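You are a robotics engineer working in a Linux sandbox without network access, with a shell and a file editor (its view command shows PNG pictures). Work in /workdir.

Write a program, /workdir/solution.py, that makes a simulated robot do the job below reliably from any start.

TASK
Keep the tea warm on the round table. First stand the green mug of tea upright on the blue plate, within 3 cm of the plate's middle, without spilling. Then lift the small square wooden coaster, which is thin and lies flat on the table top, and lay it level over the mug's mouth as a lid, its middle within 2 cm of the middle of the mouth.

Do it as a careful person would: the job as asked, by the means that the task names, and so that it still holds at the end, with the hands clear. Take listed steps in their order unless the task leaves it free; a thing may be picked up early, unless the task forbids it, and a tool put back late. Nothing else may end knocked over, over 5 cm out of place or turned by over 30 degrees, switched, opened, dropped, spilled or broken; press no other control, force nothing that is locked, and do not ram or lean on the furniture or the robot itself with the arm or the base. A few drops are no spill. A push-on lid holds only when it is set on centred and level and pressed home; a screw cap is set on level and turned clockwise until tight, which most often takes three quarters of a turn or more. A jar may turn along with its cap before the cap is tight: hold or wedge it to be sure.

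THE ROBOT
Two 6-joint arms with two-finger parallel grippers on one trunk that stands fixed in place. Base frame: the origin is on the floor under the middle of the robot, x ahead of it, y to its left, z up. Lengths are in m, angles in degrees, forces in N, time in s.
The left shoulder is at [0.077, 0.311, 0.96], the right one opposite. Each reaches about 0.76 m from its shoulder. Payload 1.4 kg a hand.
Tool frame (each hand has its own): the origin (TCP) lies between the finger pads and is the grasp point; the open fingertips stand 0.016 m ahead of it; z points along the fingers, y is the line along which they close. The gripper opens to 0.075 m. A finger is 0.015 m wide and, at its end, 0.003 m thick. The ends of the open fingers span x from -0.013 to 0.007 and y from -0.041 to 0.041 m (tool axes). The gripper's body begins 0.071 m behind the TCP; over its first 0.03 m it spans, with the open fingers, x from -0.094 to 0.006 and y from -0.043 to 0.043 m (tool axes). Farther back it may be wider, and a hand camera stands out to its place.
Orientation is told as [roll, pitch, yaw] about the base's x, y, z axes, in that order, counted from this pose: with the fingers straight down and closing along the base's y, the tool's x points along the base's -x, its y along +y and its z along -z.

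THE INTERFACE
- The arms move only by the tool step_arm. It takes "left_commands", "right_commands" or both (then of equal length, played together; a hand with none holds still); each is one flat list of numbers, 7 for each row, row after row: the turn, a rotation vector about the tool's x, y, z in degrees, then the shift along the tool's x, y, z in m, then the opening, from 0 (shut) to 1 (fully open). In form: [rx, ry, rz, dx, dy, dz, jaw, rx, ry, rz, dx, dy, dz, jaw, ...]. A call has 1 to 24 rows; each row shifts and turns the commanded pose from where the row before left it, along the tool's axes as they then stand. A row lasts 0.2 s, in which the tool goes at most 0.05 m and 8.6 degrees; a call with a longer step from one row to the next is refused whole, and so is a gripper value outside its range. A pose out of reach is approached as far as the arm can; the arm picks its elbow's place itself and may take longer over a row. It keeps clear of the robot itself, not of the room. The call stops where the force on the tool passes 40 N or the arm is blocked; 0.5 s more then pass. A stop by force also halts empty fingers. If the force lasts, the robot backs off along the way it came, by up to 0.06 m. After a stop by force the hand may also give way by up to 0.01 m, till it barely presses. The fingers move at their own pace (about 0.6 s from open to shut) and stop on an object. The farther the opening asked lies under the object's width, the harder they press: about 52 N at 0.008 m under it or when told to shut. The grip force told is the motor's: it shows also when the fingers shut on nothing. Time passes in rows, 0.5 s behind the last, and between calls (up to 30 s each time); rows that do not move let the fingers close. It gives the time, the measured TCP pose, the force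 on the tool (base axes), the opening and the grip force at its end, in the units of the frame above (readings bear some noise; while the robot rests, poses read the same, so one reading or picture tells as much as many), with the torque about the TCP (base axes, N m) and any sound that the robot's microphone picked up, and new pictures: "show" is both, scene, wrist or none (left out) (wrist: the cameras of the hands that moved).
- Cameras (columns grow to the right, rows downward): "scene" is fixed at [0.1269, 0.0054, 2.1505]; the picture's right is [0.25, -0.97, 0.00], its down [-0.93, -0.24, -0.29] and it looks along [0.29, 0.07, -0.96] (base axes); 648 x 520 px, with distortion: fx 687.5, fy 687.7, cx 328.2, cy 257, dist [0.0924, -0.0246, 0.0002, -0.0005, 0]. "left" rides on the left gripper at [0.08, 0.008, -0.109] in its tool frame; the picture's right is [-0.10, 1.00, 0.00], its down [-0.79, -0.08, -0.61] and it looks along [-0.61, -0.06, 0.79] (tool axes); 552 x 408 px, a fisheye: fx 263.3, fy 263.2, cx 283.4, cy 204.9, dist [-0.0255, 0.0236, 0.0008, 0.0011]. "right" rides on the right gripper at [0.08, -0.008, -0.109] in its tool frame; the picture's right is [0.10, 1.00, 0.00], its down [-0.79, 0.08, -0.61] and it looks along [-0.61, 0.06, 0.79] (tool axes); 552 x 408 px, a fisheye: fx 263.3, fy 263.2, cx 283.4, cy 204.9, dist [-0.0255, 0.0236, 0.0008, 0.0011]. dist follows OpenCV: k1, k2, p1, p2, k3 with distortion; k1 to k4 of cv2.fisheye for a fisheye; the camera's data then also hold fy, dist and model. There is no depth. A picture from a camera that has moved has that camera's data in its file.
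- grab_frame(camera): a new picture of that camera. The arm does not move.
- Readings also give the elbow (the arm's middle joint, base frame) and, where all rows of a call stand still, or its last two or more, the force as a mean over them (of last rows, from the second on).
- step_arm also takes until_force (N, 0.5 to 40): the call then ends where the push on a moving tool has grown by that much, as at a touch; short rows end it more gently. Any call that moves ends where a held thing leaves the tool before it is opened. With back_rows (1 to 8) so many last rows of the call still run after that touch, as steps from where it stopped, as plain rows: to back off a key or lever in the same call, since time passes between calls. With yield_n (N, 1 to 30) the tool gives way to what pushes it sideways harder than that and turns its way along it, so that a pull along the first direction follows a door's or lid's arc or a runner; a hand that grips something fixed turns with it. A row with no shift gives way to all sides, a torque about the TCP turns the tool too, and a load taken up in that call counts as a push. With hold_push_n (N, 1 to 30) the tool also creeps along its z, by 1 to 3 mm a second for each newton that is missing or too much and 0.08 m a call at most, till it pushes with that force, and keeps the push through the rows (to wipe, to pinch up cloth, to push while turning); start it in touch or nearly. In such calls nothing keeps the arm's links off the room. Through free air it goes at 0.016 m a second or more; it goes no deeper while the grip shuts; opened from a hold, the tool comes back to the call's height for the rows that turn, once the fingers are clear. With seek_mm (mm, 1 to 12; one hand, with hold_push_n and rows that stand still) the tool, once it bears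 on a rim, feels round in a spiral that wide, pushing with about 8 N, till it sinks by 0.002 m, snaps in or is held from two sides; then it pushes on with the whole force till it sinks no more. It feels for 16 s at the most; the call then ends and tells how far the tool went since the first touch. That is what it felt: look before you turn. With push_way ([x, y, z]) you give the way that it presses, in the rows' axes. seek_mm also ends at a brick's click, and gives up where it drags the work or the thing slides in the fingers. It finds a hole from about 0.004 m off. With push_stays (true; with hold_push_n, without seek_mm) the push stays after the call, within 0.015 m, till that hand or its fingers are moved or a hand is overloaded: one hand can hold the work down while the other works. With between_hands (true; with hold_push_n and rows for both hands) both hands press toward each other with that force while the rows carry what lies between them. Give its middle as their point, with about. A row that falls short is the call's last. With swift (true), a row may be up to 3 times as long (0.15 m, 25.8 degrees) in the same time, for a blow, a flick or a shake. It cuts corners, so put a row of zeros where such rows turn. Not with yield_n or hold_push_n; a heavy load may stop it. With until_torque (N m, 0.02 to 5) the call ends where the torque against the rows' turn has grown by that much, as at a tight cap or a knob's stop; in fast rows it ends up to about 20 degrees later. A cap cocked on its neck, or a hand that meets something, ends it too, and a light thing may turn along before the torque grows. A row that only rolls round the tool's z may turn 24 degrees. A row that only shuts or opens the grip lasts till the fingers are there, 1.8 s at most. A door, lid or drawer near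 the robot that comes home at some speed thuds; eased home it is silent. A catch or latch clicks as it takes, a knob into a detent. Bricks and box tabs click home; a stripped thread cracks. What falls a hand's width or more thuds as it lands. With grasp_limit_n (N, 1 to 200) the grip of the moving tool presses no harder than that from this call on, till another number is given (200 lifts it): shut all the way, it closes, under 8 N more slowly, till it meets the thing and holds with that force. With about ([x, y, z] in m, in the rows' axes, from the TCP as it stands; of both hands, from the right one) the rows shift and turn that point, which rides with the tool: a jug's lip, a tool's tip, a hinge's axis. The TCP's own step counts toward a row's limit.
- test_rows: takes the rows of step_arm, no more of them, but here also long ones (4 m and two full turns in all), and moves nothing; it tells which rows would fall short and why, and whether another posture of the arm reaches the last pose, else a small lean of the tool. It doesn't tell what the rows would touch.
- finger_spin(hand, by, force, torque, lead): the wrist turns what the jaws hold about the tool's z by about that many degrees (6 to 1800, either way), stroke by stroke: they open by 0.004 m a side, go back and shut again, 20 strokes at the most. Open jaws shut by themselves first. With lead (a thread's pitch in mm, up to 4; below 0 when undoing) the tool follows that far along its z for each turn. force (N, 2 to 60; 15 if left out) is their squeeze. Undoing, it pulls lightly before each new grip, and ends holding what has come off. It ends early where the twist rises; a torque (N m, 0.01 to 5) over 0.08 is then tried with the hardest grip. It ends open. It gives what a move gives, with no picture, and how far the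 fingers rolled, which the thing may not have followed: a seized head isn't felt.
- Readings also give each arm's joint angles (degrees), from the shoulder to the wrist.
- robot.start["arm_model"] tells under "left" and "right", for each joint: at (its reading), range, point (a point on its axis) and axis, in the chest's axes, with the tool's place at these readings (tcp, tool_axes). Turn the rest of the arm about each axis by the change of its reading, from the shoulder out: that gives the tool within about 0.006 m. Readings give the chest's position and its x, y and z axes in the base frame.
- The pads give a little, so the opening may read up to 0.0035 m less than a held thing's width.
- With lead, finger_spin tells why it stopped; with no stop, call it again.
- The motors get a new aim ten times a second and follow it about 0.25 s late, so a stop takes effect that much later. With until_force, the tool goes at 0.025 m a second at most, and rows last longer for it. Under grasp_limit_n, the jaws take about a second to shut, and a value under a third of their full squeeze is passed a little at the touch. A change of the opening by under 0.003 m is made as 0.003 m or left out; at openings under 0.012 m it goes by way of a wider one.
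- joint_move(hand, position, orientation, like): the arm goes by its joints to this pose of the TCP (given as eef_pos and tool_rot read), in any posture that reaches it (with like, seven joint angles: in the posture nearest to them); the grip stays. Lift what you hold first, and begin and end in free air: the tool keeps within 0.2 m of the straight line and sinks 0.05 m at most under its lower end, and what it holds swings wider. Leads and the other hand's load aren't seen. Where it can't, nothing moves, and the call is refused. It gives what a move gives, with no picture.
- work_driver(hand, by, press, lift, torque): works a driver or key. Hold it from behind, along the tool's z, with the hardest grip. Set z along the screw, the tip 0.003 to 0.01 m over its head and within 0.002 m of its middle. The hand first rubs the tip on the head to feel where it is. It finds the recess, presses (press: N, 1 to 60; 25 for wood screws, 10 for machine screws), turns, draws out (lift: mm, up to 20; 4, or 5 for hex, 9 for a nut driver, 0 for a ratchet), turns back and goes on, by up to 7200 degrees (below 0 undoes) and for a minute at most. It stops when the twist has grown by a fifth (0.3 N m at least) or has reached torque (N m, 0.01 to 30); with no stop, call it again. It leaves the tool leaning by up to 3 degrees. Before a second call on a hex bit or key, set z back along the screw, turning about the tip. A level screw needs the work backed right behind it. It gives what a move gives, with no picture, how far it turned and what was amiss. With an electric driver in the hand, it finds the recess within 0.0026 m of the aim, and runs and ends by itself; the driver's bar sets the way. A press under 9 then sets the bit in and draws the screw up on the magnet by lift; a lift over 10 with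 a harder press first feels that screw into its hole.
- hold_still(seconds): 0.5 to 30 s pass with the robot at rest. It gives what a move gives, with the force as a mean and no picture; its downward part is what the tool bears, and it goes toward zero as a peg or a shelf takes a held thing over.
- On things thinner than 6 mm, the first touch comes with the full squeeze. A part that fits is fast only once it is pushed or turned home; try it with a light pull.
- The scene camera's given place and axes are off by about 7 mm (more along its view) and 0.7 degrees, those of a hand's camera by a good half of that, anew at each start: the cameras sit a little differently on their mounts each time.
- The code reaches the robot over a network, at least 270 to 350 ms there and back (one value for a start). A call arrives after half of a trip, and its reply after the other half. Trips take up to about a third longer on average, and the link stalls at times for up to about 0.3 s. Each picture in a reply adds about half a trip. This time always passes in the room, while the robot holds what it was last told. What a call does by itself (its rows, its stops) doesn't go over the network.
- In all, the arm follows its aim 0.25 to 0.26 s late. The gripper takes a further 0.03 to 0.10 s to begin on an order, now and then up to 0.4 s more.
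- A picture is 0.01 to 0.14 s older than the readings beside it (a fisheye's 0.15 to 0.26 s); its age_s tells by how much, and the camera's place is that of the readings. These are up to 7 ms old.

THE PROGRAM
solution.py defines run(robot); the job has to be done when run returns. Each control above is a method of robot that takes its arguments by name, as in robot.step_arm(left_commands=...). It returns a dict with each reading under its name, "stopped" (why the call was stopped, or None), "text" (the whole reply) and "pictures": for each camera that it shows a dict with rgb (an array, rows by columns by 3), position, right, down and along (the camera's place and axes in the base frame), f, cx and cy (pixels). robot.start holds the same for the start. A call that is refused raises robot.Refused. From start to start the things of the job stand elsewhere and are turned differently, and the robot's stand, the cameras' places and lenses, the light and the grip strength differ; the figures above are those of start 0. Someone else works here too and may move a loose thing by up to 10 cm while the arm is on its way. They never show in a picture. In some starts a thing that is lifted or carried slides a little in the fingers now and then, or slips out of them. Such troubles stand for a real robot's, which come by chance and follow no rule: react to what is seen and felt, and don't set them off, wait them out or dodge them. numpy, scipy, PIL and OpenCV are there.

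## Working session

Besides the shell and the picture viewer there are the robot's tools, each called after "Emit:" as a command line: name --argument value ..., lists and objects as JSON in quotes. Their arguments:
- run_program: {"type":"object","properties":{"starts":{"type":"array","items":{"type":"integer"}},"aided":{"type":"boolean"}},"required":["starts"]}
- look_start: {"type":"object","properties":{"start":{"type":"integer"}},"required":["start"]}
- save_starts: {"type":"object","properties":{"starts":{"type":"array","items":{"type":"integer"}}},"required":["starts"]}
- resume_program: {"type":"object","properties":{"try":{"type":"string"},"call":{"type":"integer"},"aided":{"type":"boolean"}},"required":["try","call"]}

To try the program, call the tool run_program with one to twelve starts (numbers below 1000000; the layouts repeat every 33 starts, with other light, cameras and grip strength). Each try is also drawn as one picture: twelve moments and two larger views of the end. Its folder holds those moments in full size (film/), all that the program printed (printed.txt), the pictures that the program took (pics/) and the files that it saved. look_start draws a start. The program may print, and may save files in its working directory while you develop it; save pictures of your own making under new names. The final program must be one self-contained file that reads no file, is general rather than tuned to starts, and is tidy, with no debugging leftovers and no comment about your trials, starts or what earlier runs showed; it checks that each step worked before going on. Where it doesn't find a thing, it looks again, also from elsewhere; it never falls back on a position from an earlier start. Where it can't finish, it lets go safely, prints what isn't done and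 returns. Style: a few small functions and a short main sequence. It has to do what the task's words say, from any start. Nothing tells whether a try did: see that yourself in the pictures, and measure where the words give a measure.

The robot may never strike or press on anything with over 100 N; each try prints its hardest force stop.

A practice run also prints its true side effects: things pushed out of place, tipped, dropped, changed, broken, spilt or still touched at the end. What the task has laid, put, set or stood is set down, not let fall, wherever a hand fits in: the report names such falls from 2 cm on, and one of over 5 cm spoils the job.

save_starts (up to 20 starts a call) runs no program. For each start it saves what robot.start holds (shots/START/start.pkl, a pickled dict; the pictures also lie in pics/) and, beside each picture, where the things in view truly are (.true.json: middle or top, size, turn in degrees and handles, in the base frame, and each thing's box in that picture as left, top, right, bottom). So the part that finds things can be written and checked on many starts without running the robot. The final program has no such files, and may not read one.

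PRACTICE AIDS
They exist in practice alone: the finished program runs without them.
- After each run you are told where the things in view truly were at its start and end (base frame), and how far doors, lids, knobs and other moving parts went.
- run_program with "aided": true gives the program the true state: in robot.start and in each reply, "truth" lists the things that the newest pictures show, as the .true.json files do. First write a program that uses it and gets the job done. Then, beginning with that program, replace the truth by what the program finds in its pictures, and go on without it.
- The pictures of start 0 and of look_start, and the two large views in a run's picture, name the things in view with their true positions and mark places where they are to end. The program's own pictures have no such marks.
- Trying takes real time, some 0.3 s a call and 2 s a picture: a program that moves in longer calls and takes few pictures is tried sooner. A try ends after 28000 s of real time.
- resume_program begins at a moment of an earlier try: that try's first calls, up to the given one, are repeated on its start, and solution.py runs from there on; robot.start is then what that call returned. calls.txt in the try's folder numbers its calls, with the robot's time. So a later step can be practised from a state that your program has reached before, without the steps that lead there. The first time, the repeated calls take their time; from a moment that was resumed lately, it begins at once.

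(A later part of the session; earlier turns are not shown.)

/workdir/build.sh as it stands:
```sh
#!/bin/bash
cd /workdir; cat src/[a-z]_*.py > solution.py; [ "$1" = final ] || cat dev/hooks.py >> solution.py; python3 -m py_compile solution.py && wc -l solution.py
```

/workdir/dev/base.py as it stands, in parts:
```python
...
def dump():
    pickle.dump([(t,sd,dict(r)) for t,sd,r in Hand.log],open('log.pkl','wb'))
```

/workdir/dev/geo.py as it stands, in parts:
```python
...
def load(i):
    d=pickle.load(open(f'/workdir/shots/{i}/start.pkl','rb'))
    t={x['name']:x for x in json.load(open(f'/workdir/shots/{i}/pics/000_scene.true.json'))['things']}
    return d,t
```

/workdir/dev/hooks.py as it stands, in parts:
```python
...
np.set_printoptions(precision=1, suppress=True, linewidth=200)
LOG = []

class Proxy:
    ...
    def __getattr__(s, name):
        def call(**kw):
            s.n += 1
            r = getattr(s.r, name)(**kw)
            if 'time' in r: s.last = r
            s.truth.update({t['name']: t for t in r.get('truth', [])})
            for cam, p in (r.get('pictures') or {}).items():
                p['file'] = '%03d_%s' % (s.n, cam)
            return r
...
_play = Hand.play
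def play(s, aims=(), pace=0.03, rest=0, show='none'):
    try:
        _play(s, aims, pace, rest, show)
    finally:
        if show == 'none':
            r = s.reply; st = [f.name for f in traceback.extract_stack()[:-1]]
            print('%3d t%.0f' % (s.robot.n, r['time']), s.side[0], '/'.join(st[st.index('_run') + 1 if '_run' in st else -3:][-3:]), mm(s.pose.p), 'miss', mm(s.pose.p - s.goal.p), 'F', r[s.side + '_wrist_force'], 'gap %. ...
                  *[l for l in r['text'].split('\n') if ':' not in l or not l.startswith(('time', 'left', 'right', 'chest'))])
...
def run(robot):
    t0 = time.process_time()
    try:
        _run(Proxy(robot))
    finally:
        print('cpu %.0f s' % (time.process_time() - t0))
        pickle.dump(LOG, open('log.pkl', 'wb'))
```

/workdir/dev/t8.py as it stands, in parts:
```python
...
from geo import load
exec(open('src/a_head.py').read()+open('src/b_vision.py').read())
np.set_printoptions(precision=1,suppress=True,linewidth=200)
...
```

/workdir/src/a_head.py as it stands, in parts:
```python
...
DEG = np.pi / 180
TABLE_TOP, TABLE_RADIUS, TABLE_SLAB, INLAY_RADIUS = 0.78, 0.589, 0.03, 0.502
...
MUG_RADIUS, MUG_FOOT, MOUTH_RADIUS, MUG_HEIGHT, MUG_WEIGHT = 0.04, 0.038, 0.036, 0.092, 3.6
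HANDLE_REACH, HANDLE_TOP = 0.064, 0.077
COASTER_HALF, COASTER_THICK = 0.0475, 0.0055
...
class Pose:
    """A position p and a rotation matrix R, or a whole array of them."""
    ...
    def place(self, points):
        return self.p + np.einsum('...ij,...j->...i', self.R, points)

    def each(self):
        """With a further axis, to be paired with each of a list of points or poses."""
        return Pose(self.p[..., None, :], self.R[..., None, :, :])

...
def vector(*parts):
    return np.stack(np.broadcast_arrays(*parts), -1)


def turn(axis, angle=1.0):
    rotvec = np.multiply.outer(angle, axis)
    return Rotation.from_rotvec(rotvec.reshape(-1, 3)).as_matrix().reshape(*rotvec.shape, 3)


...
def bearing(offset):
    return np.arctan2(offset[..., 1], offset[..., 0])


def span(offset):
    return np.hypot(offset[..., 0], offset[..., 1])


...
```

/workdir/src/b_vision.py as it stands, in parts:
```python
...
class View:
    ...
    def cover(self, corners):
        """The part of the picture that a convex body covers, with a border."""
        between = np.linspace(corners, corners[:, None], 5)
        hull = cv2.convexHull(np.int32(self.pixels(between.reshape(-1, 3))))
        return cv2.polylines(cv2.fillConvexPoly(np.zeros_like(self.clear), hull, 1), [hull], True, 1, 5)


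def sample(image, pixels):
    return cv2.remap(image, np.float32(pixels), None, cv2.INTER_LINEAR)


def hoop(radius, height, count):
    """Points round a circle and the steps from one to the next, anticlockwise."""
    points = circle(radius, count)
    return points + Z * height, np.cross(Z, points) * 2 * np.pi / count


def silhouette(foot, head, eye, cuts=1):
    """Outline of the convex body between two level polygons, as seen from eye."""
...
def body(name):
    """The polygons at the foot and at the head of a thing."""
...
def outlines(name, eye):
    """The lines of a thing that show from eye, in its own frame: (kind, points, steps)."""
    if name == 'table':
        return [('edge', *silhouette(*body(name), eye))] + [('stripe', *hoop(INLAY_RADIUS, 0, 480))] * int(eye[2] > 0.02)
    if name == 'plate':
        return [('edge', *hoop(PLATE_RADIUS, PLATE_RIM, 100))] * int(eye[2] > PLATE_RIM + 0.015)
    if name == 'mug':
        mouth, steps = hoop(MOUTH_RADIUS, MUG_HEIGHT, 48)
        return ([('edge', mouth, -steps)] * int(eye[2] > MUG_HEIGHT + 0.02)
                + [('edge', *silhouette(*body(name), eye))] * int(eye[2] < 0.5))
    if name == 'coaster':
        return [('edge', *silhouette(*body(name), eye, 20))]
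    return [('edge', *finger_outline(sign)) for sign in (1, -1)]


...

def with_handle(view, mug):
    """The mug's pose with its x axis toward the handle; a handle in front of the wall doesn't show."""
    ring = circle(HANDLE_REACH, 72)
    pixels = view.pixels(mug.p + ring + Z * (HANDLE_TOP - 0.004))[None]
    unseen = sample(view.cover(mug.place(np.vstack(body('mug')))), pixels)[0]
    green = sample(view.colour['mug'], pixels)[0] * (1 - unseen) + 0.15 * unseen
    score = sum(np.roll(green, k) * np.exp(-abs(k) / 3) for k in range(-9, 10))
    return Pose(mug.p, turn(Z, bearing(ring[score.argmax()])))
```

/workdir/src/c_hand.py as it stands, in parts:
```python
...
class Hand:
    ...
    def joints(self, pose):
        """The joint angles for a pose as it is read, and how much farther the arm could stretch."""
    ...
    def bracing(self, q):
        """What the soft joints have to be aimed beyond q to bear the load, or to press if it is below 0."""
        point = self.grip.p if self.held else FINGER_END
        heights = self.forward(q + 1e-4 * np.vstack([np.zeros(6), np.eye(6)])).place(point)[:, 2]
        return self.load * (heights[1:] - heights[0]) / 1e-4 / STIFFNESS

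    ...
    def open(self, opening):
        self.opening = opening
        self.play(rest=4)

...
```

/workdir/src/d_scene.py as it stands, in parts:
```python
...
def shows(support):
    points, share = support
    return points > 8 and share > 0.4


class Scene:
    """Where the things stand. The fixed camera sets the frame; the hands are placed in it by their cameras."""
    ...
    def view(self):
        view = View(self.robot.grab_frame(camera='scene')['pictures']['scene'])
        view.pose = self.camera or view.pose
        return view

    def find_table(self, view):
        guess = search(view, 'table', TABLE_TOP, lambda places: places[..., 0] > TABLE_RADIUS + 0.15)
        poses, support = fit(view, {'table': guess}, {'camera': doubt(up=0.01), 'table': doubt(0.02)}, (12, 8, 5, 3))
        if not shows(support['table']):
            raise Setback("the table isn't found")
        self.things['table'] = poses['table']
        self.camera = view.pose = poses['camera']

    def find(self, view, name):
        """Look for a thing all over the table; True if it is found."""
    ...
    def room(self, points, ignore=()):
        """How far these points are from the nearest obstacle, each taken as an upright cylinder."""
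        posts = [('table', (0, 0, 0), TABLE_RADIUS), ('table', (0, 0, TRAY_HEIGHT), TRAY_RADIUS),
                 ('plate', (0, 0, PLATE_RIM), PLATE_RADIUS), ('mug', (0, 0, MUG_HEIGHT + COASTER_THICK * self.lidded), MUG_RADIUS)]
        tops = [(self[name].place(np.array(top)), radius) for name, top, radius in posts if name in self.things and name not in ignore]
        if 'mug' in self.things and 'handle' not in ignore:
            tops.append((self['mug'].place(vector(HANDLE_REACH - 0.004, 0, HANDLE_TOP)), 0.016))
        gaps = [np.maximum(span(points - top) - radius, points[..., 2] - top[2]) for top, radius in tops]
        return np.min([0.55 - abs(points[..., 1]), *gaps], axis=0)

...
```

Emit:
run_program --starts '[2]' --aided true

```text
start 2: the program crashed; ended at 62 s after 37 calls; force stops 0; side effects: mug is still touched; picture: runs/005_start2/film.png
truly, at the start (base frame, m): green mug middle [0.625, 0.204, 0.826], turned -90.0 degrees; waffle plate top [0.577, -0.009, 0.786], turned 129.0 degrees; wooden coaster middle [0.627, -0.217, 0.783], turned 97.0 degrees; side plate middle [0.577, -0.009, 0.79], turned 129.0 degrees
truly, at the end (base frame, m): green mug middle [0.62, 0.195, 0.854], turned -96.0 degrees; waffle plate top [0.577, -0.009, 0.786], turned 129.0 degrees; wooden coaster middle [0.627, -0.217, 0.783], turned 97.0 degrees; side plate middle [0.577, -0.009, 0.79], turned 129.0 degrees; salt shaker middle [0.992, 0.149, 0.855], turned -134.0 degrees
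truly, parts that move: bamboo turntable turns from 0 (shut) to 360 (open) degrees: 0 at the start, 0 to 0 on the way, 0 at the end
0.4 -0.3] 
   look 028_left plate err [ 12   1 -12] [ 2.9  2.9 -1. ] chg [ 2  8 -1] miss [ 2  9 -1] [ 1.3 -0.3 -0.1] t98/0.49 p45/0.98 c26/0.57|t97/0.49 p45/0.98 c25/0.55|m67/0.91|m68/0.92 held [585  -7 815] tilt [ 0.3 -1.8] grip [ 58 -36  53] 
 29 t49 l set_down/steer/move [599  21 894] miss [1 3 1] F [0.1, 0.8, -3.4] gap 0.0086 trim [-0.1  0.8 -1.   0.2  0.2 -0.1] 
   look 030_left plate err [ 12   2 -12] [ 3.1  2.9 -1. ] chg [0 1 0] miss [1 4 0] [1.  0.5 0. ] t98/0.49 p46/0.98 c26/0.57|t98/0.49 p46/0.98 c26/0.57|m67/0.91|m67/0.91 held [584 -13 816] tilt [ 0.7 -1.1] grip [ 58 -36  53] 
 31 t51 l set_down/steer/move [599  15 878] miss [ 0 -3  3] F [3.7, -2.7, -1.6] gap 0.0086 trim [-0.4  0.4  0.4 -1.5  0.  -0.6] 
   look 032_left plate err [ 13   2 -12] [ 3.1  2.8 -1. ] chg [0 0 0] miss [ 0 -3  2] [-0.4 -0.5  0.1] t85/0.43 p48/0.96 c28/0.64|t84/0.43 p48/0.96 c28/0.63|m67/0.91|m68/0.92 held [585 -22 800] tilt [-0.6  0.4] grip [ 58 -36  53] 
 33 t54 l move_mug/set_down/move [600  15 867] miss [ 2 -2  8] F [0.1, -0.5, -0.9] gap 0.0086 trim [-0.2  0.6  0.1 -0.8 -0.1 -0.3] 
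   look 034_left plate err [ 13   2 -12] [ 3.1  2.8 -1. ] chg [0 0 0] miss [ 1 -3  8] [-0.5 -0.8  0.1] t75/0.39 p48/0.94 c28/0.63|t75/0.39 p48/0.94 c27/0.63 held [586 -22 790] tilt [-0.9  0.5] grip [ 58 -36  53] 
Setback: the left hand doesn't see the table where it was
 35 t57 l run/withdraw/move [595  17 868] miss [ -3  -1 -12] F [-6.9, 4.5, -6.7] gap 0.0086 trim [-0.2  0.6  0.1 -0.8 -0.1 -0.3] 
 36 t61 l run/withdraw/move [637 250 887] miss [ -2   0 -10] F [-0.1, -0.1, -8.5] gap 0.0086 trim [ 0.1 -0.1 -1.1  0.3 -0.3 -0.1] 
SURVEY {'table': ([1018, 16, 780], 0), 'plate': ([583, -18, 780], 0), 'mug': ([586, -22, 790], -135), 'coaster': ([633, -227, 780], 6)} inset 134 p88/1.00 c49/0.85
cpu 3 s
Traceback (most recent call last):
  File "solution.py", line 985, in run
    _run(Proxy(robot))
    ~~~~^^^^^^^^^^^^^^
  File "solution.py", line 894, in run
    scene.survey()
    ~~~~~~~~~~~~^^
  File "solution.py", line 978, in survey
    if s.robot.truth: print('TRUTH', {k: (t.get('centre', t.get('top')), t['yaw'], t.get('tilt')) for k, t in s.robot.truth.items() if k != 'side plate'})
                                                                         ~^^^^^^^
KeyError: 'yaw'
```

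```bash
cd /workdir && ls runs/005_start2/pics | grep png | tr '\n' ' '; head -12 runs/005_start2/calls.txt
```

```text
000_left.png 000_right.png 000_scene.png 003_scene.png 005_left.png 008_left.png 010_left.png 013_left.png 015_left.png 018_left.png 020_left.png 026_left.png 029_left.png 031_left.png 034_left.png 037_left.png 039_left.png 042_left.png 046_scene.png 1 2.0 s step_arm
2 4.8 s step_arm
3 5.2 s grab_frame
4 8.9 s step_arm
5 10.1 s step_arm
6 12.3 s step_arm
7 13.6 s step_arm
8 15.5 s step_arm
9 16.8 s step_arm
10 18.1 s step_arm
11 19.4 s step_arm
12 20.9 s step_arm
```

```bash
cd /workdir && python3 - <<'E'
s=open('dev/lib.py').read()
s=s.replace("""    rgb=cv2.imread('%s/pics/%s.png'%(rundir(n),f['lens']['file']))[...,::-1]""","""    rgb=cv2.imread(picfile(n,f))[...,::-1]""")
s=s.replace("def mkview","""import json,functools
@functools.lru_cache(None)
def picindex(n,cam):
    return sorted(glob.glob('%s/pics/*_%s.png'%(rundir(n),cam)))
def picfile(n,f):
    cam=f['lens']['file'].split('_')[1]
    if 'k' in f['lens']: return picindex(n,cam)[f['lens']['k']]
    names=sorted({g['lens']['file'] for g in logs(n) if g['lens']['file'].endswith(cam)})
    return picindex(n,cam)[1+names.index(f['lens']['file'])]
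def mkview""")
open('dev/lib.py','w').write(s)
s=open('dev/hooks.py').read()
s=s.replace("p['file'] = '%03d_%s' % (s.n, cam)","p['file'] = '%03d_%s' % (s.n, cam); p['k'] = COUNT[cam] = COUNT.get(cam, 0) + 1")
s=s.replace("LOG = []","LOG, COUNT = [], {}").replace("t['yaw']","t.get('yaw')").replace("if k != 'side plate'","if k in ('green mug', 'waffle plate', 'wooden coaster')")
open('dev/hooks.py','w').write(s)
E
python3 dev/ov.py 5 3 5 9 22 28 34
```

```text
(no output)
```

View /workdir/dev/a.png

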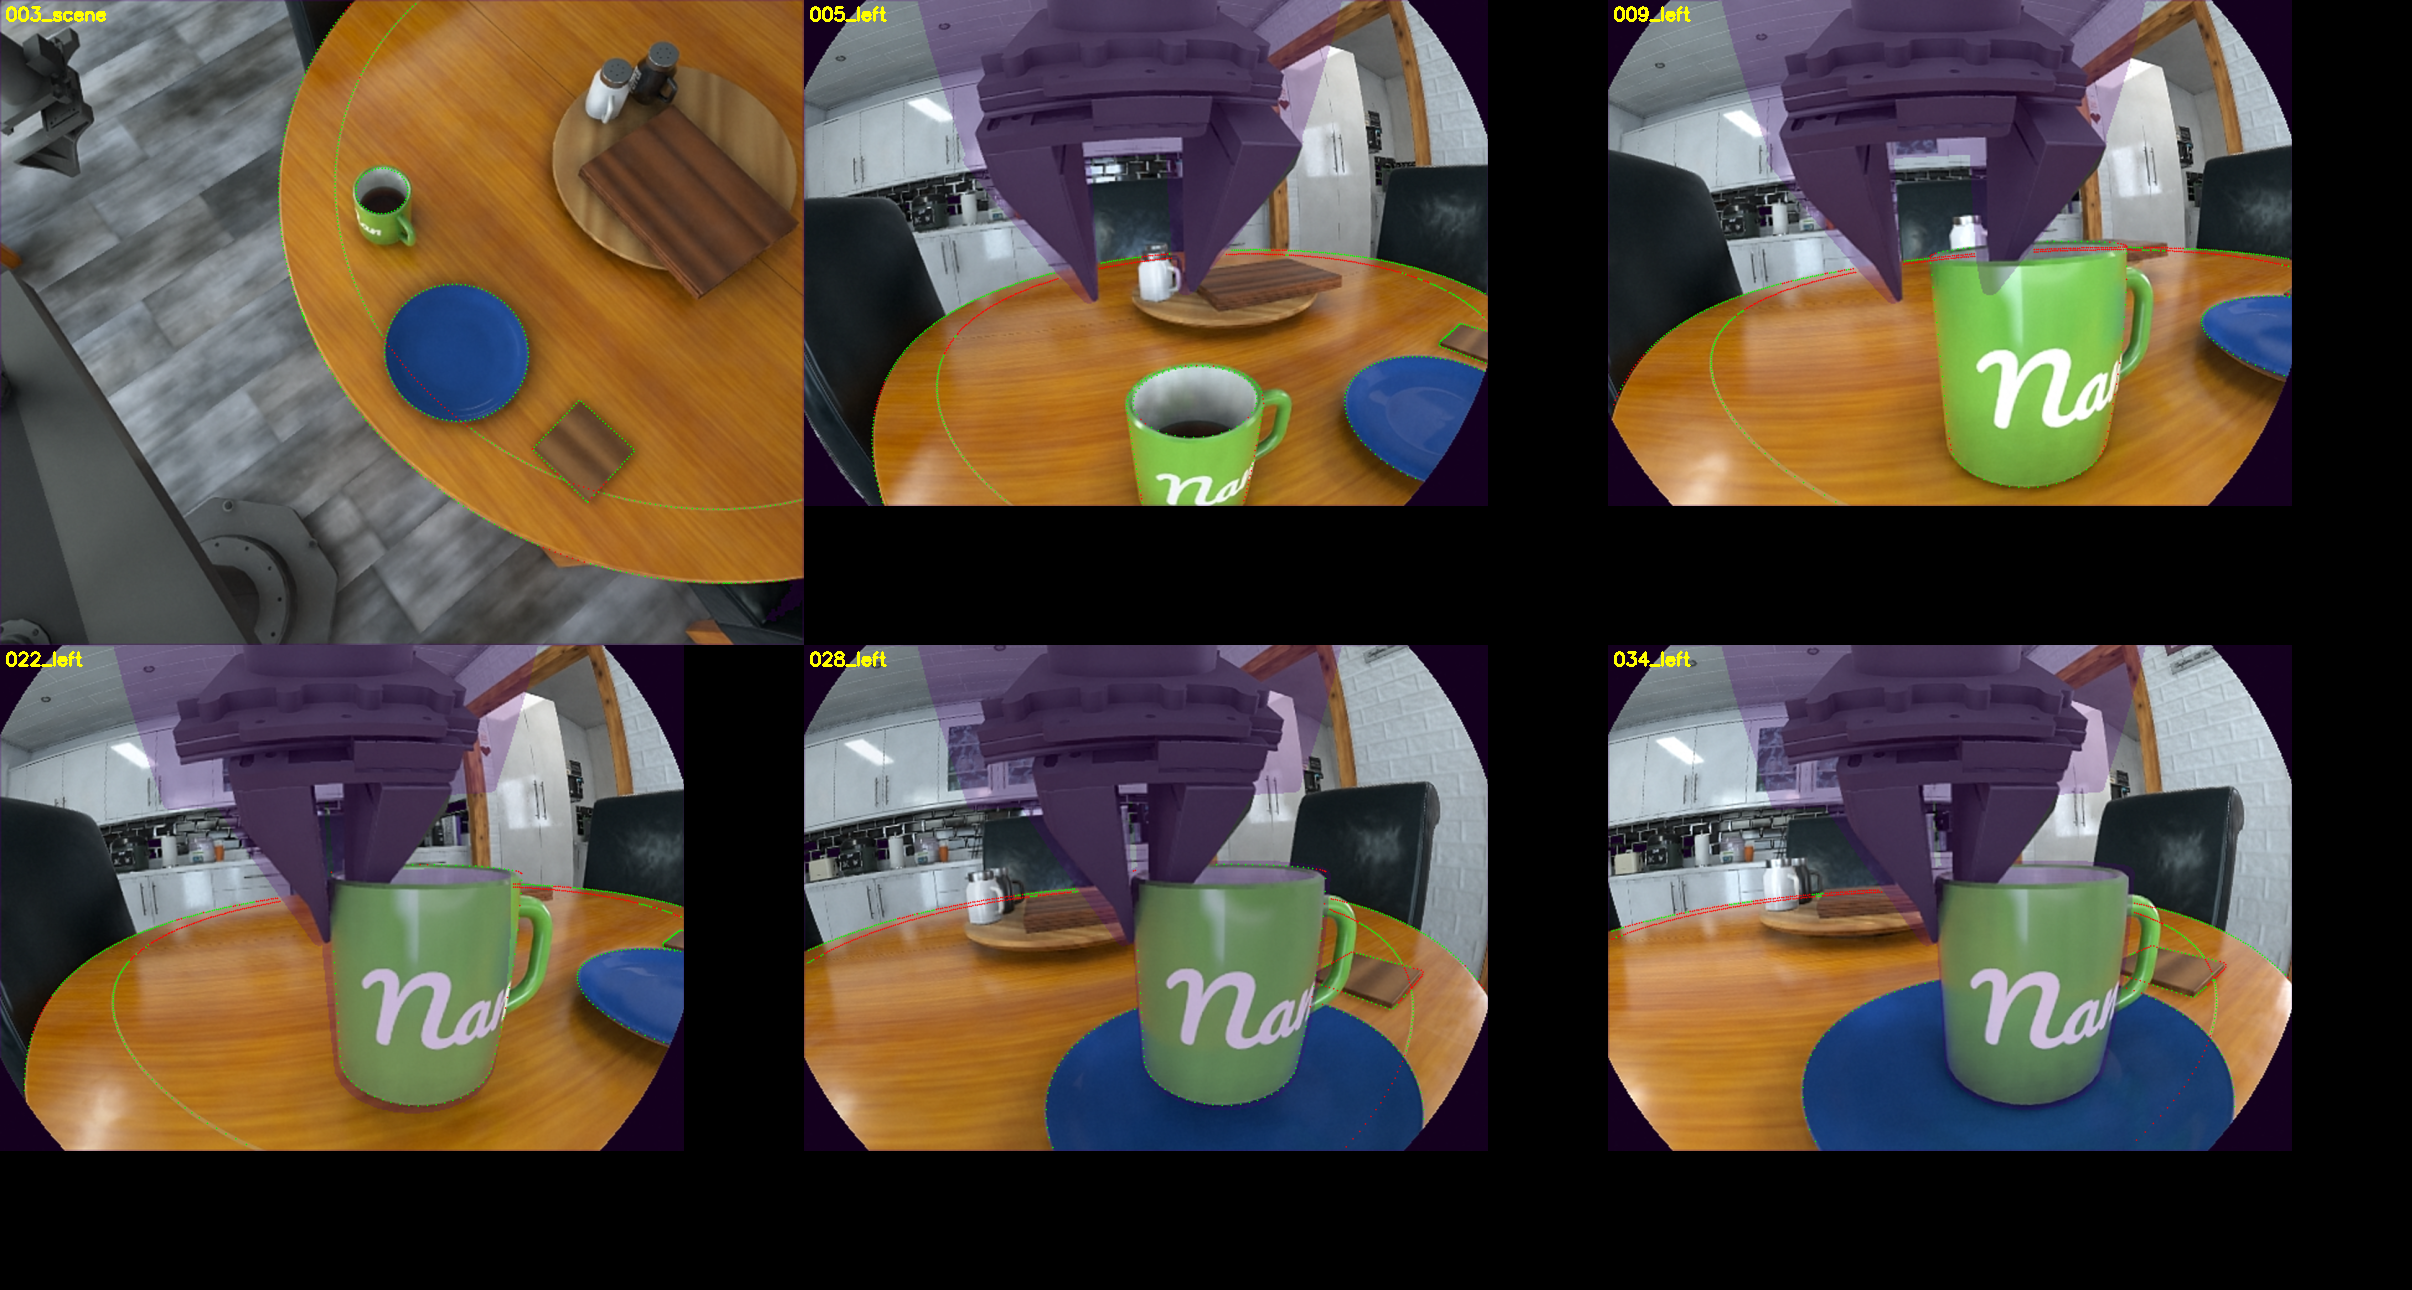

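```bash
cd /workdir && python3 - <<'E'
s=open('src/b_vision.py').read()
s=s.replace("""        return [('edge', *silhouette(*body(name), eye))] + [('stripe', *hoop(INLAY_RADIUS, 0, 480))] * int(eye[2] > 0.02)
""","""        inlay, steps = hoop(INLAY_RADIUS, 0, 480)
        plain = span(inlay - eye) < 5 * eye[2]
        return [('edge', *silhouette(*body(name), eye))] + [('stripe', inlay[plain], steps[plain])] * int(plain.any())
""")
a=s.index('def with_handle')
s=s[:a]+'''def with_handle(view, mug):
    """The mug's pose with its x axis toward the handle; what lies in front of the wall tells nothing."""
    poses = Pose(mug.p, turn(Z, np.arange(0, 360, 3) * DEG))
    pixels = view.pixels(poses.each().place(HANDLE))
    unseen = sample(view.cover(mug.place(np.vstack(body('mug')))), pixels)
    green = ((sample(view.colour['mug'], pixels) - 0.3) * (1 - unseen)).sum(1)
    return poses[np.argmax(np.roll(green, 1) + green + np.roll(green, -1))]


'''
open('src/b_vision.py','w').write(s)
s=open('src/a_head.py').read()
s=s.replace("HANDLE_REACH, HANDLE_TOP = 0.064, 0.077","HANDLE = np.array([[0.054, 0, 0.072], [0.064, 0, 0.072], [0.07, 0, 0.062], [0.07, 0, 0.048], [0.066, 0, 0.036], [0.056, 0, 0.028]])")
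open('src/a_head.py','w').write(s)
s=open('src/d_scene.py').read()
s=s.replace("vector(HANDLE_REACH - 0.004, 0, HANDLE_TOP)), 0.016","vector(0.06, 0, 0.077)), 0.016")
s=s.replace("return points > 8 and share > 0.4","return points > 60 or points > 8 and share > 0.4")
open('src/d_scene.py','w').write(s)
s=open('dev/hooks.py').read()
s=s.replace("""    try:
        _play(s, aims, pace, rest, show)
    finally:
""","""    a0, m0 = s.aim, s.joints(s.reading)[0]
    try:
        _play(s, aims, pace, rest, show)
    finally:
        MOVES.append(dict(n=s.robot.n, side=s.side, a0=a0, m0=m0, a1=s.aim, m1=s.joints(s.reading)[0], load=s.load, brace=s.bracing(s.aim), pace=pace, aims=np.array(aims), held=s.held, who=traceback.extract_stack()[-3].name))
""").replace("LOG, COUNT = [], {}","LOG, COUNT, MOVES = [], {}, []").replace("        pickle.dump(LOG,","        pickle.dump(MOVES, open('moves.pkl', 'wb'))\n        pickle.dump(LOG,")
open('dev/hooks.py','w').write(s)
E
cat > dev/t12.py <<'E'
import sys; sys.path.insert(0,'/workdir/dev')
from lib import *
from geo import load
class R:
    def grab_frame(s,camera): return s.start
out=[]
for i in range(33):
    r=R(); r.start,T=load(i); s=Scene(r); v=s.view(); s.find_table(v)
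    ok=[s.find(v,n) for n in ('plate','mug','coaster')]
    out.append((i,round(bearing(s['mug'].R[:,0])/DEG),*([ok] if not all(ok) else [])))
print(out)
E
python3 dev/t12.py; ./build.sh
```

```text
[(0, -90), (1, -90), (2, -90), (3, -90), (4, -90), (5, -90), (6, -90), (7, -90), (8, -93), (9, -90), (10, -90), (11, -90), (12, -90), (13, -90), (14, -93), (15, -90), (16, -90), (17, -90), (18, -90), (19, -90), (20, -90), (21, -90), (22, -90), (23, -90), (24, -93), (25, -90), (26, -90), (27, -90), (28, -90), (29, -90), (30, -90), (31, -90), (32, -90)]
992 solution.py
```

Emit:
run_program --starts '[2]' --aided true

```text
start 2: the program ran to its end; ended at 204 s after 106 calls; force stops 1, the hardest at 40 N; side effects: coaster was dragged, not carried; picture: runs/006_start2/film.png
truly, at the start (base frame, m): green mug middle [0.625, 0.204, 0.826], turned -90.0 degrees; waffle plate top [0.577, -0.009, 0.786], turned 129.0 degrees; wooden coaster middle [0.627, -0.217, 0.783], turned 97.0 degrees; side plate middle [0.577, -0.009, 0.79], turned 129.0 degrees
truly, at the end (base frame, m): green mug middle [0.592, -0.038, 0.832], turned -96.0 degrees; waffle plate top [0.577, -0.009, 0.786], turned 129.0 degrees; wooden coaster middle [0.495, -0.191, 0.783], turned 96.0 degrees; side plate middle [0.577, -0.009, 0.79], turned 129.0 degrees
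truly, parts that move: bamboo turntable turns from 0 (shut) to 360 (open) degrees: 0 at the start, 0 to 0 on the way, 0 at the end
3 961] miss [-90 584 128] F [2.2, 0.0, 1.5] gap 0.0397 trim [-3.  3. -3. -3.  3. -3.] 
   look 093_left coaster err [  7 -11  -8] [-0.8  2.6 -0.8] chg [ 1 -1 -1] miss [-90 583 128] [ 62.   38.7 -31.1] t164/0.67 p45/0.82 m41/0.68 c17/0.99|t164/0.67 p45/0.82 m41/0.68 c17/0.99  
 94 t174 l take_coaster/steer/move [328 341 961] miss [-90 582 128] F [2.1, 0.0, 0.5] gap 0.0397 trim [-3.  3. -3. -3.  3. -3.] 
   look 095_left coaster err [  7 -10  -7] [-0.8  2.6 -0.6] chg [0 1 0] miss [-90 583 128] [ 62.   38.6 -31. ] t162/0.66 p45/0.82 m42/0.70 c16/0.97|t161/0.66 p45/0.82 m41/0.69 c16/0.98  
 96 t177 l take_coaster/steer/move [327 342 961] miss [-91 583 128] F [1.3, 0.3, 1.3] gap 0.0397 trim [-3.  3. -3. -3.  3. -3.] 
   look 097_left coaster err [  6 -10  -7] [-0.8  2.7 -0.6] chg [0 0 0] miss [-91 583 129] [ 62.   38.6 -31. ] t164/0.67 p45/0.82 m41/0.68 c16/0.98|t164/0.66 p45/0.82 m41/0.68 c16/0.98  
Setback: the left hand stays 604 mm off its goal
101 t191 l withdraw/let_go/relax [652 303 948] miss [0 0 0] F [6.7, -1.1, 0.8] gap 0.0397 trim [0. 0. 0. 0. 0. 0.] stopped in row 3 (left hand): the force on the tool passed its limit at 40 N (the readings are from after the stop); the commanded pose is now the measured one stops so far: 1, the hardest at 40 N stopped in row 3 (left hand): the force on the tool passed its limit at 40 N (the readings are from after the stop); the commanded pose is now the measured one
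Setback: stopped in row 3 (left hand): the force on the tool passed its limit at 40 N (the readings are from after the stop); the commanded pose is now the measured one
102 t194 l withdraw/travel/swing [ 322  427 1032] miss [ 2 -3  2] F [4.3, 1.1, 4.8] gap 0.0397 trim [0. 0. 0. 0. 0. 0.]  stops so far: 1, the hardest at 40 N
SURVEY {'table': ([1018, 16, 780], 0), 'plate': ([583, -19, 780], 0), 'mug': ([599, -31, 786], -96), 'coaster': ([501, -200, 780], 5)} inset 29 p88/1.00 m33/0.97 c43/0.73
TRUTH {'green mug': ([0.592, -0.038, 0.832], -96.0, 0), 'waffle plate': ([0.577, -0.009, 0.786], 129.0, None), 'wooden coaster': ([0.495, -0.191, 0.783], 96.0, 0)}
105 t203 l take_coaster/travel/swing [ 426 -241  890] miss [ 8 -1  7] F [-0.2, -0.7, -0.1] gap 0.0397 trim [0. 0. 0. 0. 0. 0.]  stops so far: 1, the hardest at 40 N
   look 106_left coaster err [  6 -10  -7] [-0.8  2.7 -0.6] chg [0 0 0] miss [ 7 -1  8] [ 0.2 -1.  -0. ] t46/0.36 p1/0.11 m11/1.21 c42/0.59|t48/0.38 p5/0.52 m11/1.31 c54/0.73  
Setback: the left hand doesn't see the table where it was
cpu 9 s
```

```bash
cd /workdir && cut -c1-250 runs/006_start2/printed.txt | sed -n '28,92p'
```

```text
 27 t46 l move_mug/set_down/move [606  14 869] miss [ 4 -2 10] F [-6.6, 4.0, -0.6] gap 0.0087 trim [-0.1  0.4  0.  -0.8 -0.5 -0.4] 
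   look 028_left plate err [ 17   1 -13] [ 3.   3.6 -1.2] chg [4 0 0] miss [ 8 -3 11] [-1.2 -0.5 -0.2] t55/0.42 p45/0.96 c20/0.53|t59/0.45 p43/0.91 c20/0.53|m67/0.89|m67/0.89 held [592 -23 790] tilt [-1.   1.3] grip [ 62 -39  50] 
 29 t49 l move_mug/set_down/move [614   9 871] miss [12 -6 19] F [4.3, -1.8, 0.5] gap 0.0087 trim [-0.1  0.4  0.  -0.8 -0.5 -0.4] 
   look 030_left plate err [ 19   1 -14] [ 2.9  3.8 -1.5] chg [ 2  0 -1] miss [14 -6 18] [-2.4 -2.4 -0.5] t60/0.46 p42/0.96 c23/0.56|t61/0.47 p43/0.96 c23/0.56|m67/0.89|m66/0.88 held [601 -28 791] tilt [-2.9  2.6] grip [ 62 -39  50] 
 31 t52 l move_mug/set_down/move [617   7 870] miss [15 -9 25] F [-3.3, 2.1, 1.7] gap 0.0087 trim [-0.1  0.4  0.  -0.8 -0.5 -0.4] 
   look 032_left plate err [ 21   1 -14] [ 3.   3.9 -1.8] chg [2 0 0] miss [18 -9 26] [-3.2 -4.1 -0.4] t61/0.47 p42/0.95 c24/0.57|t60/0.47 p42/0.95 c24/0.57|m67/0.89|m67/0.89 held [607 -33 792] tilt [-4.7  3.8] grip [ 61 -39  51] 
 33 t55 l set_down/bear/move [618   7 869] miss [16 -9 24] F [7.2, -3.3, 4.4] gap 0.0087 trim [-0.1  0.4  0.  -0.8 -0.5 -0.4] 
 34 t56 l set_down/let_go/relax [619   9 871] miss [1 2 2] F [2.3, -1.6, -1.1] gap 0.0087 trim [0. 0. 0. 0. 0. 0.] 
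 35 t58 l set_down/let_go/open [619   8 872] miss [2 0 3] F [0.2, 0.1, 0.5] gap 0.0397 trim [0. 0. 0. 0. 0. 0.] 
 36 t60 l set_down/let_go/move [617   9 915] miss [ -1   1 -14] F [-0.3, 0.3, -2.3] gap 0.0397 trim [0. 0. 0. 0. 0. 0.] 
 37 t66 l withdraw/travel/swing [ 319  430 1030] miss [-1  0  0] F [3.3, 0.6, 3.6] gap 0.0397 trim [0. 0. 0. 0. 0. 0.] 
SURVEY {'table': ([1018, 16, 780], 0), 'plate': ([583, -19, 780], 0), 'mug': ([599, -31, 786], -96), 'coaster': ([633, -227, 780], 6)} inset 134 p88/1.00 m32/0.95 c48/0.82
TRUTH {'green mug': ([0.592, -0.038, 0.832], -96.0, 0), 'waffle plate': ([0.577, -0.009, 0.786], 129.0, None), 'wooden coaster': ([0.627, -0.217, 0.783], 97.0, 0)}
 39 t70 r slide_coaster/travel/swing [ 633 -226  886] miss [-3 -1  2] F [-11.1, -1.9, -1.1] gap 0.0000 trim [0. 0. 0. 0. 0. 0.] 
   look 040_right coaster err [  7 -11  -6] [-0.5  2.3 -0.8] chg [  7 -11  -6] miss [  4 -12  -3] [-0.5  2.5 -0.6] t151/0.71 p36/0.70 m60/0.79 c68/0.93|t152/0.72 p35/0.69 m60/0.79 c67/0.92  
 41 t74 r slide_coaster/steer/move [ 639 -226  830] miss [ 3 -2  2] F [4.4, 0.3, 0.7] gap 0.0000 trim [0. 0. 0. 0. 0. 0.] 
   look 042_right coaster err [  7 -13  -6] [-0.4  2.3 -1. ] chg [-1 -1 -1] miss [ 2 -3  1] [-0.1 -0.2  0. ] t113/0.62 p31/0.69 m28/0.61 c71/0.86|t113/0.61 p31/0.69 m28/0.60 c71/0.86  
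 43 t77 r run/slide_coaster/move [ 636 -225  808] miss [0 0 5] F [1.1, 0.2, 1.5] gap 0.0000 trim [ 0.3 -0.3  1.  -0.5 -0.1  0.4] 
 44 t78 r slide_coaster/bear/move [ 633 -225  802] miss [-3 -1 -2] F [6.9, 0.7, 4.2] gap 0.0000 trim [ 0.3 -0.3  1.  -0.5 -0.1  0.4] 
 45 t80 r run/slide_coaster/move [ 580 -217  802] miss [ 3 -1 -2] F [7.1, 0.1, 2.5] gap 0.0000 trim [ 0.3 -0.3  1.  -0.5 -0.1  0.4] 
   look 046_right table err [ 10 -11  -7] [-0.6  1.9 -1.6] chg [3 2 0] miss [ 6  1 -2] [-0.1 -1.2 -0.8] t98/0.52 p35/0.61 m41/0.54 c33/0.47|t98/0.53 p35/0.61 m51/0.67 c31/0.44  inset 92.7
 47 t84 r run/slide_coaster/move [ 520 -209  801] miss [ 3  0 -3] F [5.8, 0.6, 1.5] gap 0.0000 trim [ 0.3 -0.3  1.  -0.5 -0.1  0.4] 
   look 048_right table err [  6 -18  -4] [-0.9  2.2 -0.1] chg [-3 -7  3] miss [ 0 -7  0] [-0.2 -0.9  1.1] t100/0.47 p56/0.72 m30/0.54 c57/0.81|t103/0.48 p55/0.71 m30/0.52 c57/0.81  inset 39.1
 49 t87 r run/slide_coaster/move [ 507 -209  804] miss [ 7 -6  0] F [3.6, -1.4, 3.0] gap 0.0000 trim [ 0.3 -0.3  1.  -0.5 -0.1  0.4] 
   look 050_right table err [  7 -20  -4] [-1.2  2.2 -0. ] chg [ 1 -3  0] miss [ 7 -8  0] [-0.8 -1.3 -0.5] t96/0.46 p55/0.71 m33/0.61 c53/0.75|t93/0.45 p55/0.71 m32/0.59 c53/0.75  inset 33.9
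 51 t90 r run/slide_coaster/move [ 497 -203  804] miss [ 6 -3  0] F [6.0, -0.9, 2.3] gap 0.0000 trim [ 0.3 -0.3  1.  -0.5 -0.1  0.4] 
   look 052_right table err [  8 -21  -4] [-1.2  2.1  0.1] chg [ 0 -1  0] miss [ 6 -4  0] [-0.7 -1.8 -0.5] t98/0.47 p55/0.72 m33/0.63 c59/0.85|t98/0.47 p55/0.72 m33/0.63 c59/0.85  inset 26.8
 53 t93 r slide_coaster/let_go/relax [ 498 -205  805] miss [ 1 -2  1] F [-0.1, -0.8, 0.6] gap 0.0000 trim [0. 0. 0. 0. 0. 0.] 
 54 t95 r slide_coaster/let_go/move [ 495 -205  858] miss [-1 -2 -6] F [3.0, 0.6, -2.5] gap 0.0000 trim [0. 0. 0. 0. 0. 0.] 
 55 t98 r withdraw/travel/swing [ 319 -428 1028] miss [-1  2 -2] F [1.0, 0.9, -0.7] gap 0.0000 trim [0. 0. 0. 0. 0. 0.] 
SURVEY {'table': ([1018, 16, 780], 0), 'plate': ([583, -19, 780], 0), 'mug': ([599, -31, 786], -96), 'coaster': ([501, -200, 780], 5)} inset 29 p88/1.00 m32/0.95 c43/0.73
TRUTH {'green mug': ([0.592, -0.038, 0.832], -96.0, 0), 'waffle plate': ([0.577, -0.009, 0.786], 129.0, None), 'wooden coaster': ([0.495, -0.191, 0.783], 96.0, 0)}
 58 t107 l take_coaster/travel/swing [ 419 -242  889] miss [ 1 -1  6] F [-1.6, 4.3, 3.9] gap 0.0397 trim [0. 0. 0. 0. 0. 0.] 
   look 059_left coaster err [ 21   1 -14] [ 3.   3.9 -1.8] chg [0 0 0] miss [ 1 -1  6] [ 0.3 -0.  -0.4] t48/0.38 p4/0.67 m15/0.98 c49/0.70|t48/0.38 p5/0.65 m12/0.84 c52/0.74  
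Setback: the left hand doesn't see the table where it was
 61 t117 l withdraw/travel/swing [ 322  430 1035] miss [2 0 5] F [2.5, 3.5, 3.6] gap 0.0397 trim [0. 0. 0. 0. 0. 0.] 
SURVEY {'table': ([1018, 16, 780], 0), 'plate': ([583, -19, 780], 0), 'mug': ([599, -31, 786], -96), 'coaster': ([501, -200, 780], 5)} inset 29 p88/1.00 m32/0.95 c43/0.73
TRUTH {'green mug': ([0.592, -0.038, 0.832], -96.0, 0), 'waffle plate': ([0.577, -0.009, 0.786], 129.0, None), 'wooden coaster': ([0.495, -0.191, 0.783], 96.0, 0)}
 64 t120 l take_coaster/travel/swing [ 323  428 1096] miss [-95 669 213] F [1.3, 1.3, 1.6] gap 0.0397 trim [0. 0. 0. 0. 0. 0.] 
   look 065_left coaster err [17 -6 -3] [-1.8  2.2 -1.8] chg [-4 -7 11] miss [-99 662 224] [ 86.8  32.1 -62.6] t184/0.66 p36/0.82 m28/0.61 c23/0.98|t183/0.65 p36/0.82 m28/0.60 c23/0.98  
 66 t123 l take_coaster/steer/move [ 337  458 1110] miss [-80 698 277] F [-0.4, -1.9, -2.5] gap 0.0397 trim [0. 0. 0. 0. 0. 0.] 
   look 067_left coaster err [ 15 -10  -1] [-1.9  2.1 -1.6] chg [-2 -4  1] miss [-82 695 278] [ 91.5  30.9 -63.4] t186/0.66 p35/0.82 m29/0.64 c21/0.95|t185/0.66 p36/0.83 m29/0.63 c21/0.95  
 68 t126 l take_coaster/steer/move [ 336  456 1111] miss [-82 697 278] F [-1.0, -2.6, -3.4] gap 0.0397 trim [-3.   3.   2.5 -3.   3.  -3. ] 
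   look 069_left coaster err [ 13 -12  -1] [-1.9  2.1 -1.4] chg [-2 -2  0] miss [-84 695 278] [ 91.6  31.2 -63.1] t187/0.67 p35/0.82 m29/0.64 c21/0.95|t185/0.67 p35/0.83 m29/0.64 c21/0.95  
 70 t129 l take_coaster/steer/move [ 338  456 1113] miss [-80 696 280] F [1.8, 4.2, 4.5] gap 0.0397 trim [-3.  3.  3. -3.  3. -3.] 
   look 071_left coaster err [ 12 -12  -2] [-1.9  2.1 -1.1] chg [-2  0  0] miss [-82 696 280] [ 92.   31.6 -62.6] t180/0.65 p35/0.82 m29/0.64 c21/0.94|t179/0.64 p35/0.82 m29/0.64 c21/0.94  
 72 t131 l take_coaster/steer/move [ 336  456 1112] miss [-82 697 279] F [-2.3, -0.9, -2.6] gap 0.0397 trim [-3.  3.  3. -3.  3. -3.] 
   look 073_left coaster err [ 10 -14  -2] [-1.9  2.1 -0.8] chg [-2 -2  0] miss [-84 694 279] [ 91.9  31.9 -62.6] t184/0.66 p35/0.82 m29/0.63 c21/0.93|t185/0.66 p35/0.82 m29/0.63 c21/0.93  
 74 t134 l take_coaster/steer/move [ 336  450 1112] miss [-82 691 279] F [-0.5, -0.3, -0.5] gap 0.0397 trim [-3.  3.  3. -3.  3. -3.] 
   look 075_left coaster err [  9 -14  -2] [-1.8  2.1 -0.8] chg [-1  0  0] miss [-83 691 279] [ 91.7  31.8 -62.8] t178/0.64 p36/0.83 m30/0.65 c21/0.94|t177/0.64 p36/0.83 m30/0.65 c21/0.94  
Setback: the left hand stays 749 mm off its goal
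 80 t151 l withdraw/let_go/relax [ 691  220 1019] miss [ 356 -229  -92] F [2.7, -0.2, -3.1] gap 0.0397 trim [0. 0. 0. 0. 0. 0.] 
 81 t153 l withdraw/let_go/open [ 691  221 1017] miss [ 356 -228  -94] F [-0.8, 0.0, -1.2] gap 0.0397 trim [0. 0. 0. 0. 0. 0.] 
 82 t154 l withdraw/let_go/move [ 673  243 1039] miss [ 378 -209  -73] F [12.8, -3.8, 3.6] gap 0.0397 trim [0. 0. 0. 0. 0. 0.] 
 83 t156 l withdraw/travel/swing [710 284 975] miss [ 390 -146  -55] F [2.4, -0.7, 0.3] gap 0.0397 trim [0. 0. 0. 0. 0. 0.] 
SURVEY {'table': ([1018, 16, 780], 0), 'plate': ([583, -19, 780], 0), 'mug': ([599, -31, 786], -96), 'coaster': ([501, -200, 780], 5)} inset 29 p88/1.00 m32/0.95 c43/0.72
TRUTH {'green mug': ([0.592, -0.038, 0.832], -96.0, 0), 'waffle plate': ([0.577, -0.009, 0.786], 129.0, None), 'wooden coaster': ([0.495, -0.191, 0.783], 96.0, 0)}
 86 t163 l take_coaster/travel/swing [364 295 965] miss [-54 535  82] F [2.3, -0.6, 3.1] gap 0.0397 trim [0. 0. 0. 0. 0. 0.] 
   look 087_left coaster err [ 7 -9 -8] [ 0.3  3.  -0.7] chg [-2  5 -6] miss [-56 540  76] [ 69.1  39.2 -33.8] t202/0.75 p49/0.82 m44/0.68 c21/0.92|t198/0.74 p49/0.82 m44/0.68 c21/0.92  
 88 t166 l take_coaster/steer/move [351 340 950] miss [-67 581 117] F [-0.7, -0.5, 1.9] gap 0.0397 trim [0. 0. 0. 0. 0. 0.] 
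   look 089_left coaster err [  6 -10  -6] [-0.4  2.7 -0.8] chg [-1 -1  2] miss [-68 580 119] [ 66.6  38.  -33. ] t168/0.68 p46/0.83 m40/0.66 c18/0.99|t168/0.68 p46/0.83 m40/0.66 c18/0.99  
 90 t169 l take_coaster/steer/move [328 343 962] miss [-90 584 129] F [4.3, 2.2, 1.4] gap 0.0397 trim [-3.  3. -3. -3.  3. -3.] 
   look 091_left coaster err [  6 -10  -7] [-0.7  2.7 -0.8] chg [ 0  0 -1] miss [-90 583 128] [ 62.   38.7 -31.1] t166/0.67 p44/0.82 m41/0.69 c17/0.99|t165/0.67 p45/0.82 m41/0.69 c17/0.99  
 92 t171 l take_coaster/steer/move [328 343 961] miss [-90 584 128] F [2.2, 0.0, 1.5] gap 0.0397 trim [-3.  3. -3. -3.  3. -3.] 
   look 093_left coaster err [  7 -11  -8] [-0.8  2.6 -0.8] chg [ 1 -1 -1] miss [-90 583 128] [ 62.   38.7 -31.1] t164/0.67 p45/0.82 m41/0.68 c17/0.99|t164/0.67 p45/0.82 m41/0.68 c17/0.99  
```

```bash
cd /workdir && sed -n '55,66p;76,86p;98,106p' runs/006_start2/calls.txt | tr '\n' ';'; python3 - <<'E'
import pickle,numpy as np
np.set_printoptions(precision=1,suppress=True,linewidth=200)
for m in pickle.load(open('/workdir/runs/006_start2/moves.pkl','rb')):
    if 57<=m['n']<=68: print(m['n'],m['who'],np.degrees(m['a0']),np.degrees(m['aims']).round(1).tolist(),np.degrees(m['m1']))
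E
python3 dev/ov.py 6 46 48 52 59 106 30
```

```text
55 97.7 s step_arm;56 98.1 s grab_frame;57 104.5 s step_arm;58 106.9 s step_arm;59 108.2 s step_arm;60 114.2 s step_arm;61 116.6 s step_arm;62 117.0 s grab_frame;63 119.0 s step_arm;64 120.0 s step_arm;65 121.3 s step_arm;66 123.1 s step_arm;76 141.3 s step_arm;77 147.0 s step_arm;78 148.5 s step_arm;79 149.6 s step_arm;80 150.9 s step_arm;81 152.6 s step_arm;82 154.2 s step_arm;83 155.7 s step_arm;84 156.0 s grab_frame;85 158.0 s step_arm;86 162.8 s step_arm;98 184.0 s step_arm;99 188.1 s step_arm;100 189.1 s step_arm;101 190.8 s step_arm;102 193.9 s step_arm;103 194.2 s grab_frame;104 200.7 s step_arm;105 202.6 s step_arm;106 203.8 s step_arm;58 travel [ 36.5  -8.6   8.7 162.9 -24.7  50.6] [[36.5, -3.6, -10.5, 177.4, -24.4, 50.5], [-71.0, 62.4, -10.9, 26.7, 70.3, -81.7], [-71.0, 71.9, -14.4, 20.8, 70.3, -81.7]] [-70.9  70.8 -14.   21.5  69.8 -81.5]
59 look [-71.   71.9 -14.4  20.8  70.3 -81.7] [] [-70.9  70.8 -14.   21.5  69.8 -81.5]
61 travel [-71.   71.9 -14.4  20.8  70.3 -81.7] [[-70.9, 61.5, -10.8, 27.6, 69.8, -81.5], [36.5, -3.9, -10.1, 176.9, -24.7, 50.6], [36.5, -8.6, 8.7, 162.9, -24.7, 50.6]] [ 35.8  -7.9   6.8 163.9 -23.9  49.9]
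64 travel [ 36.5  -8.6   8.7 162.9 -24.7  50.6] [[35.8, -2.8, -12.5, 178.1, -23.9, 49.9], [-71.0, 62.4, -10.9, 26.7, 70.4, -81.7], [-71.0, 71.9, -14.5, 20.8, 70.4, -81.7]] [ 35.5  -3.5 -11.9 177.3 -23.9  49. ]
65 look [-71.   71.9 -14.5  20.8  70.4 -81.7] [] [ 35.5  -3.5 -11.9 177.3 -23.9  49. ]
66 steer [-71.   71.9 -14.5  20.8  70.4 -81.7] [[-70.3, 74.3, -13.7, 23.1, 69.9, -82.2], [-70.3, 78.9, -16.8, 21.6, 69.9, -82.2]] [ 38.3   3.3 -19.3 177.8 -23.7  55.9]
67 look [-70.3  78.9 -16.8  21.6  69.9 -82.2] [] [ 38.4   3.3 -19.3 177.8 -23.7  55.9]
68 steer [-70.3  78.9 -16.8  21.6  69.9 -82.2] [[-73.0, 81.4, -12.8, 18.0, 72.4, -85.4]] [ 38.7   3.5 -19.5 177.8 -23.7  56.2]
```

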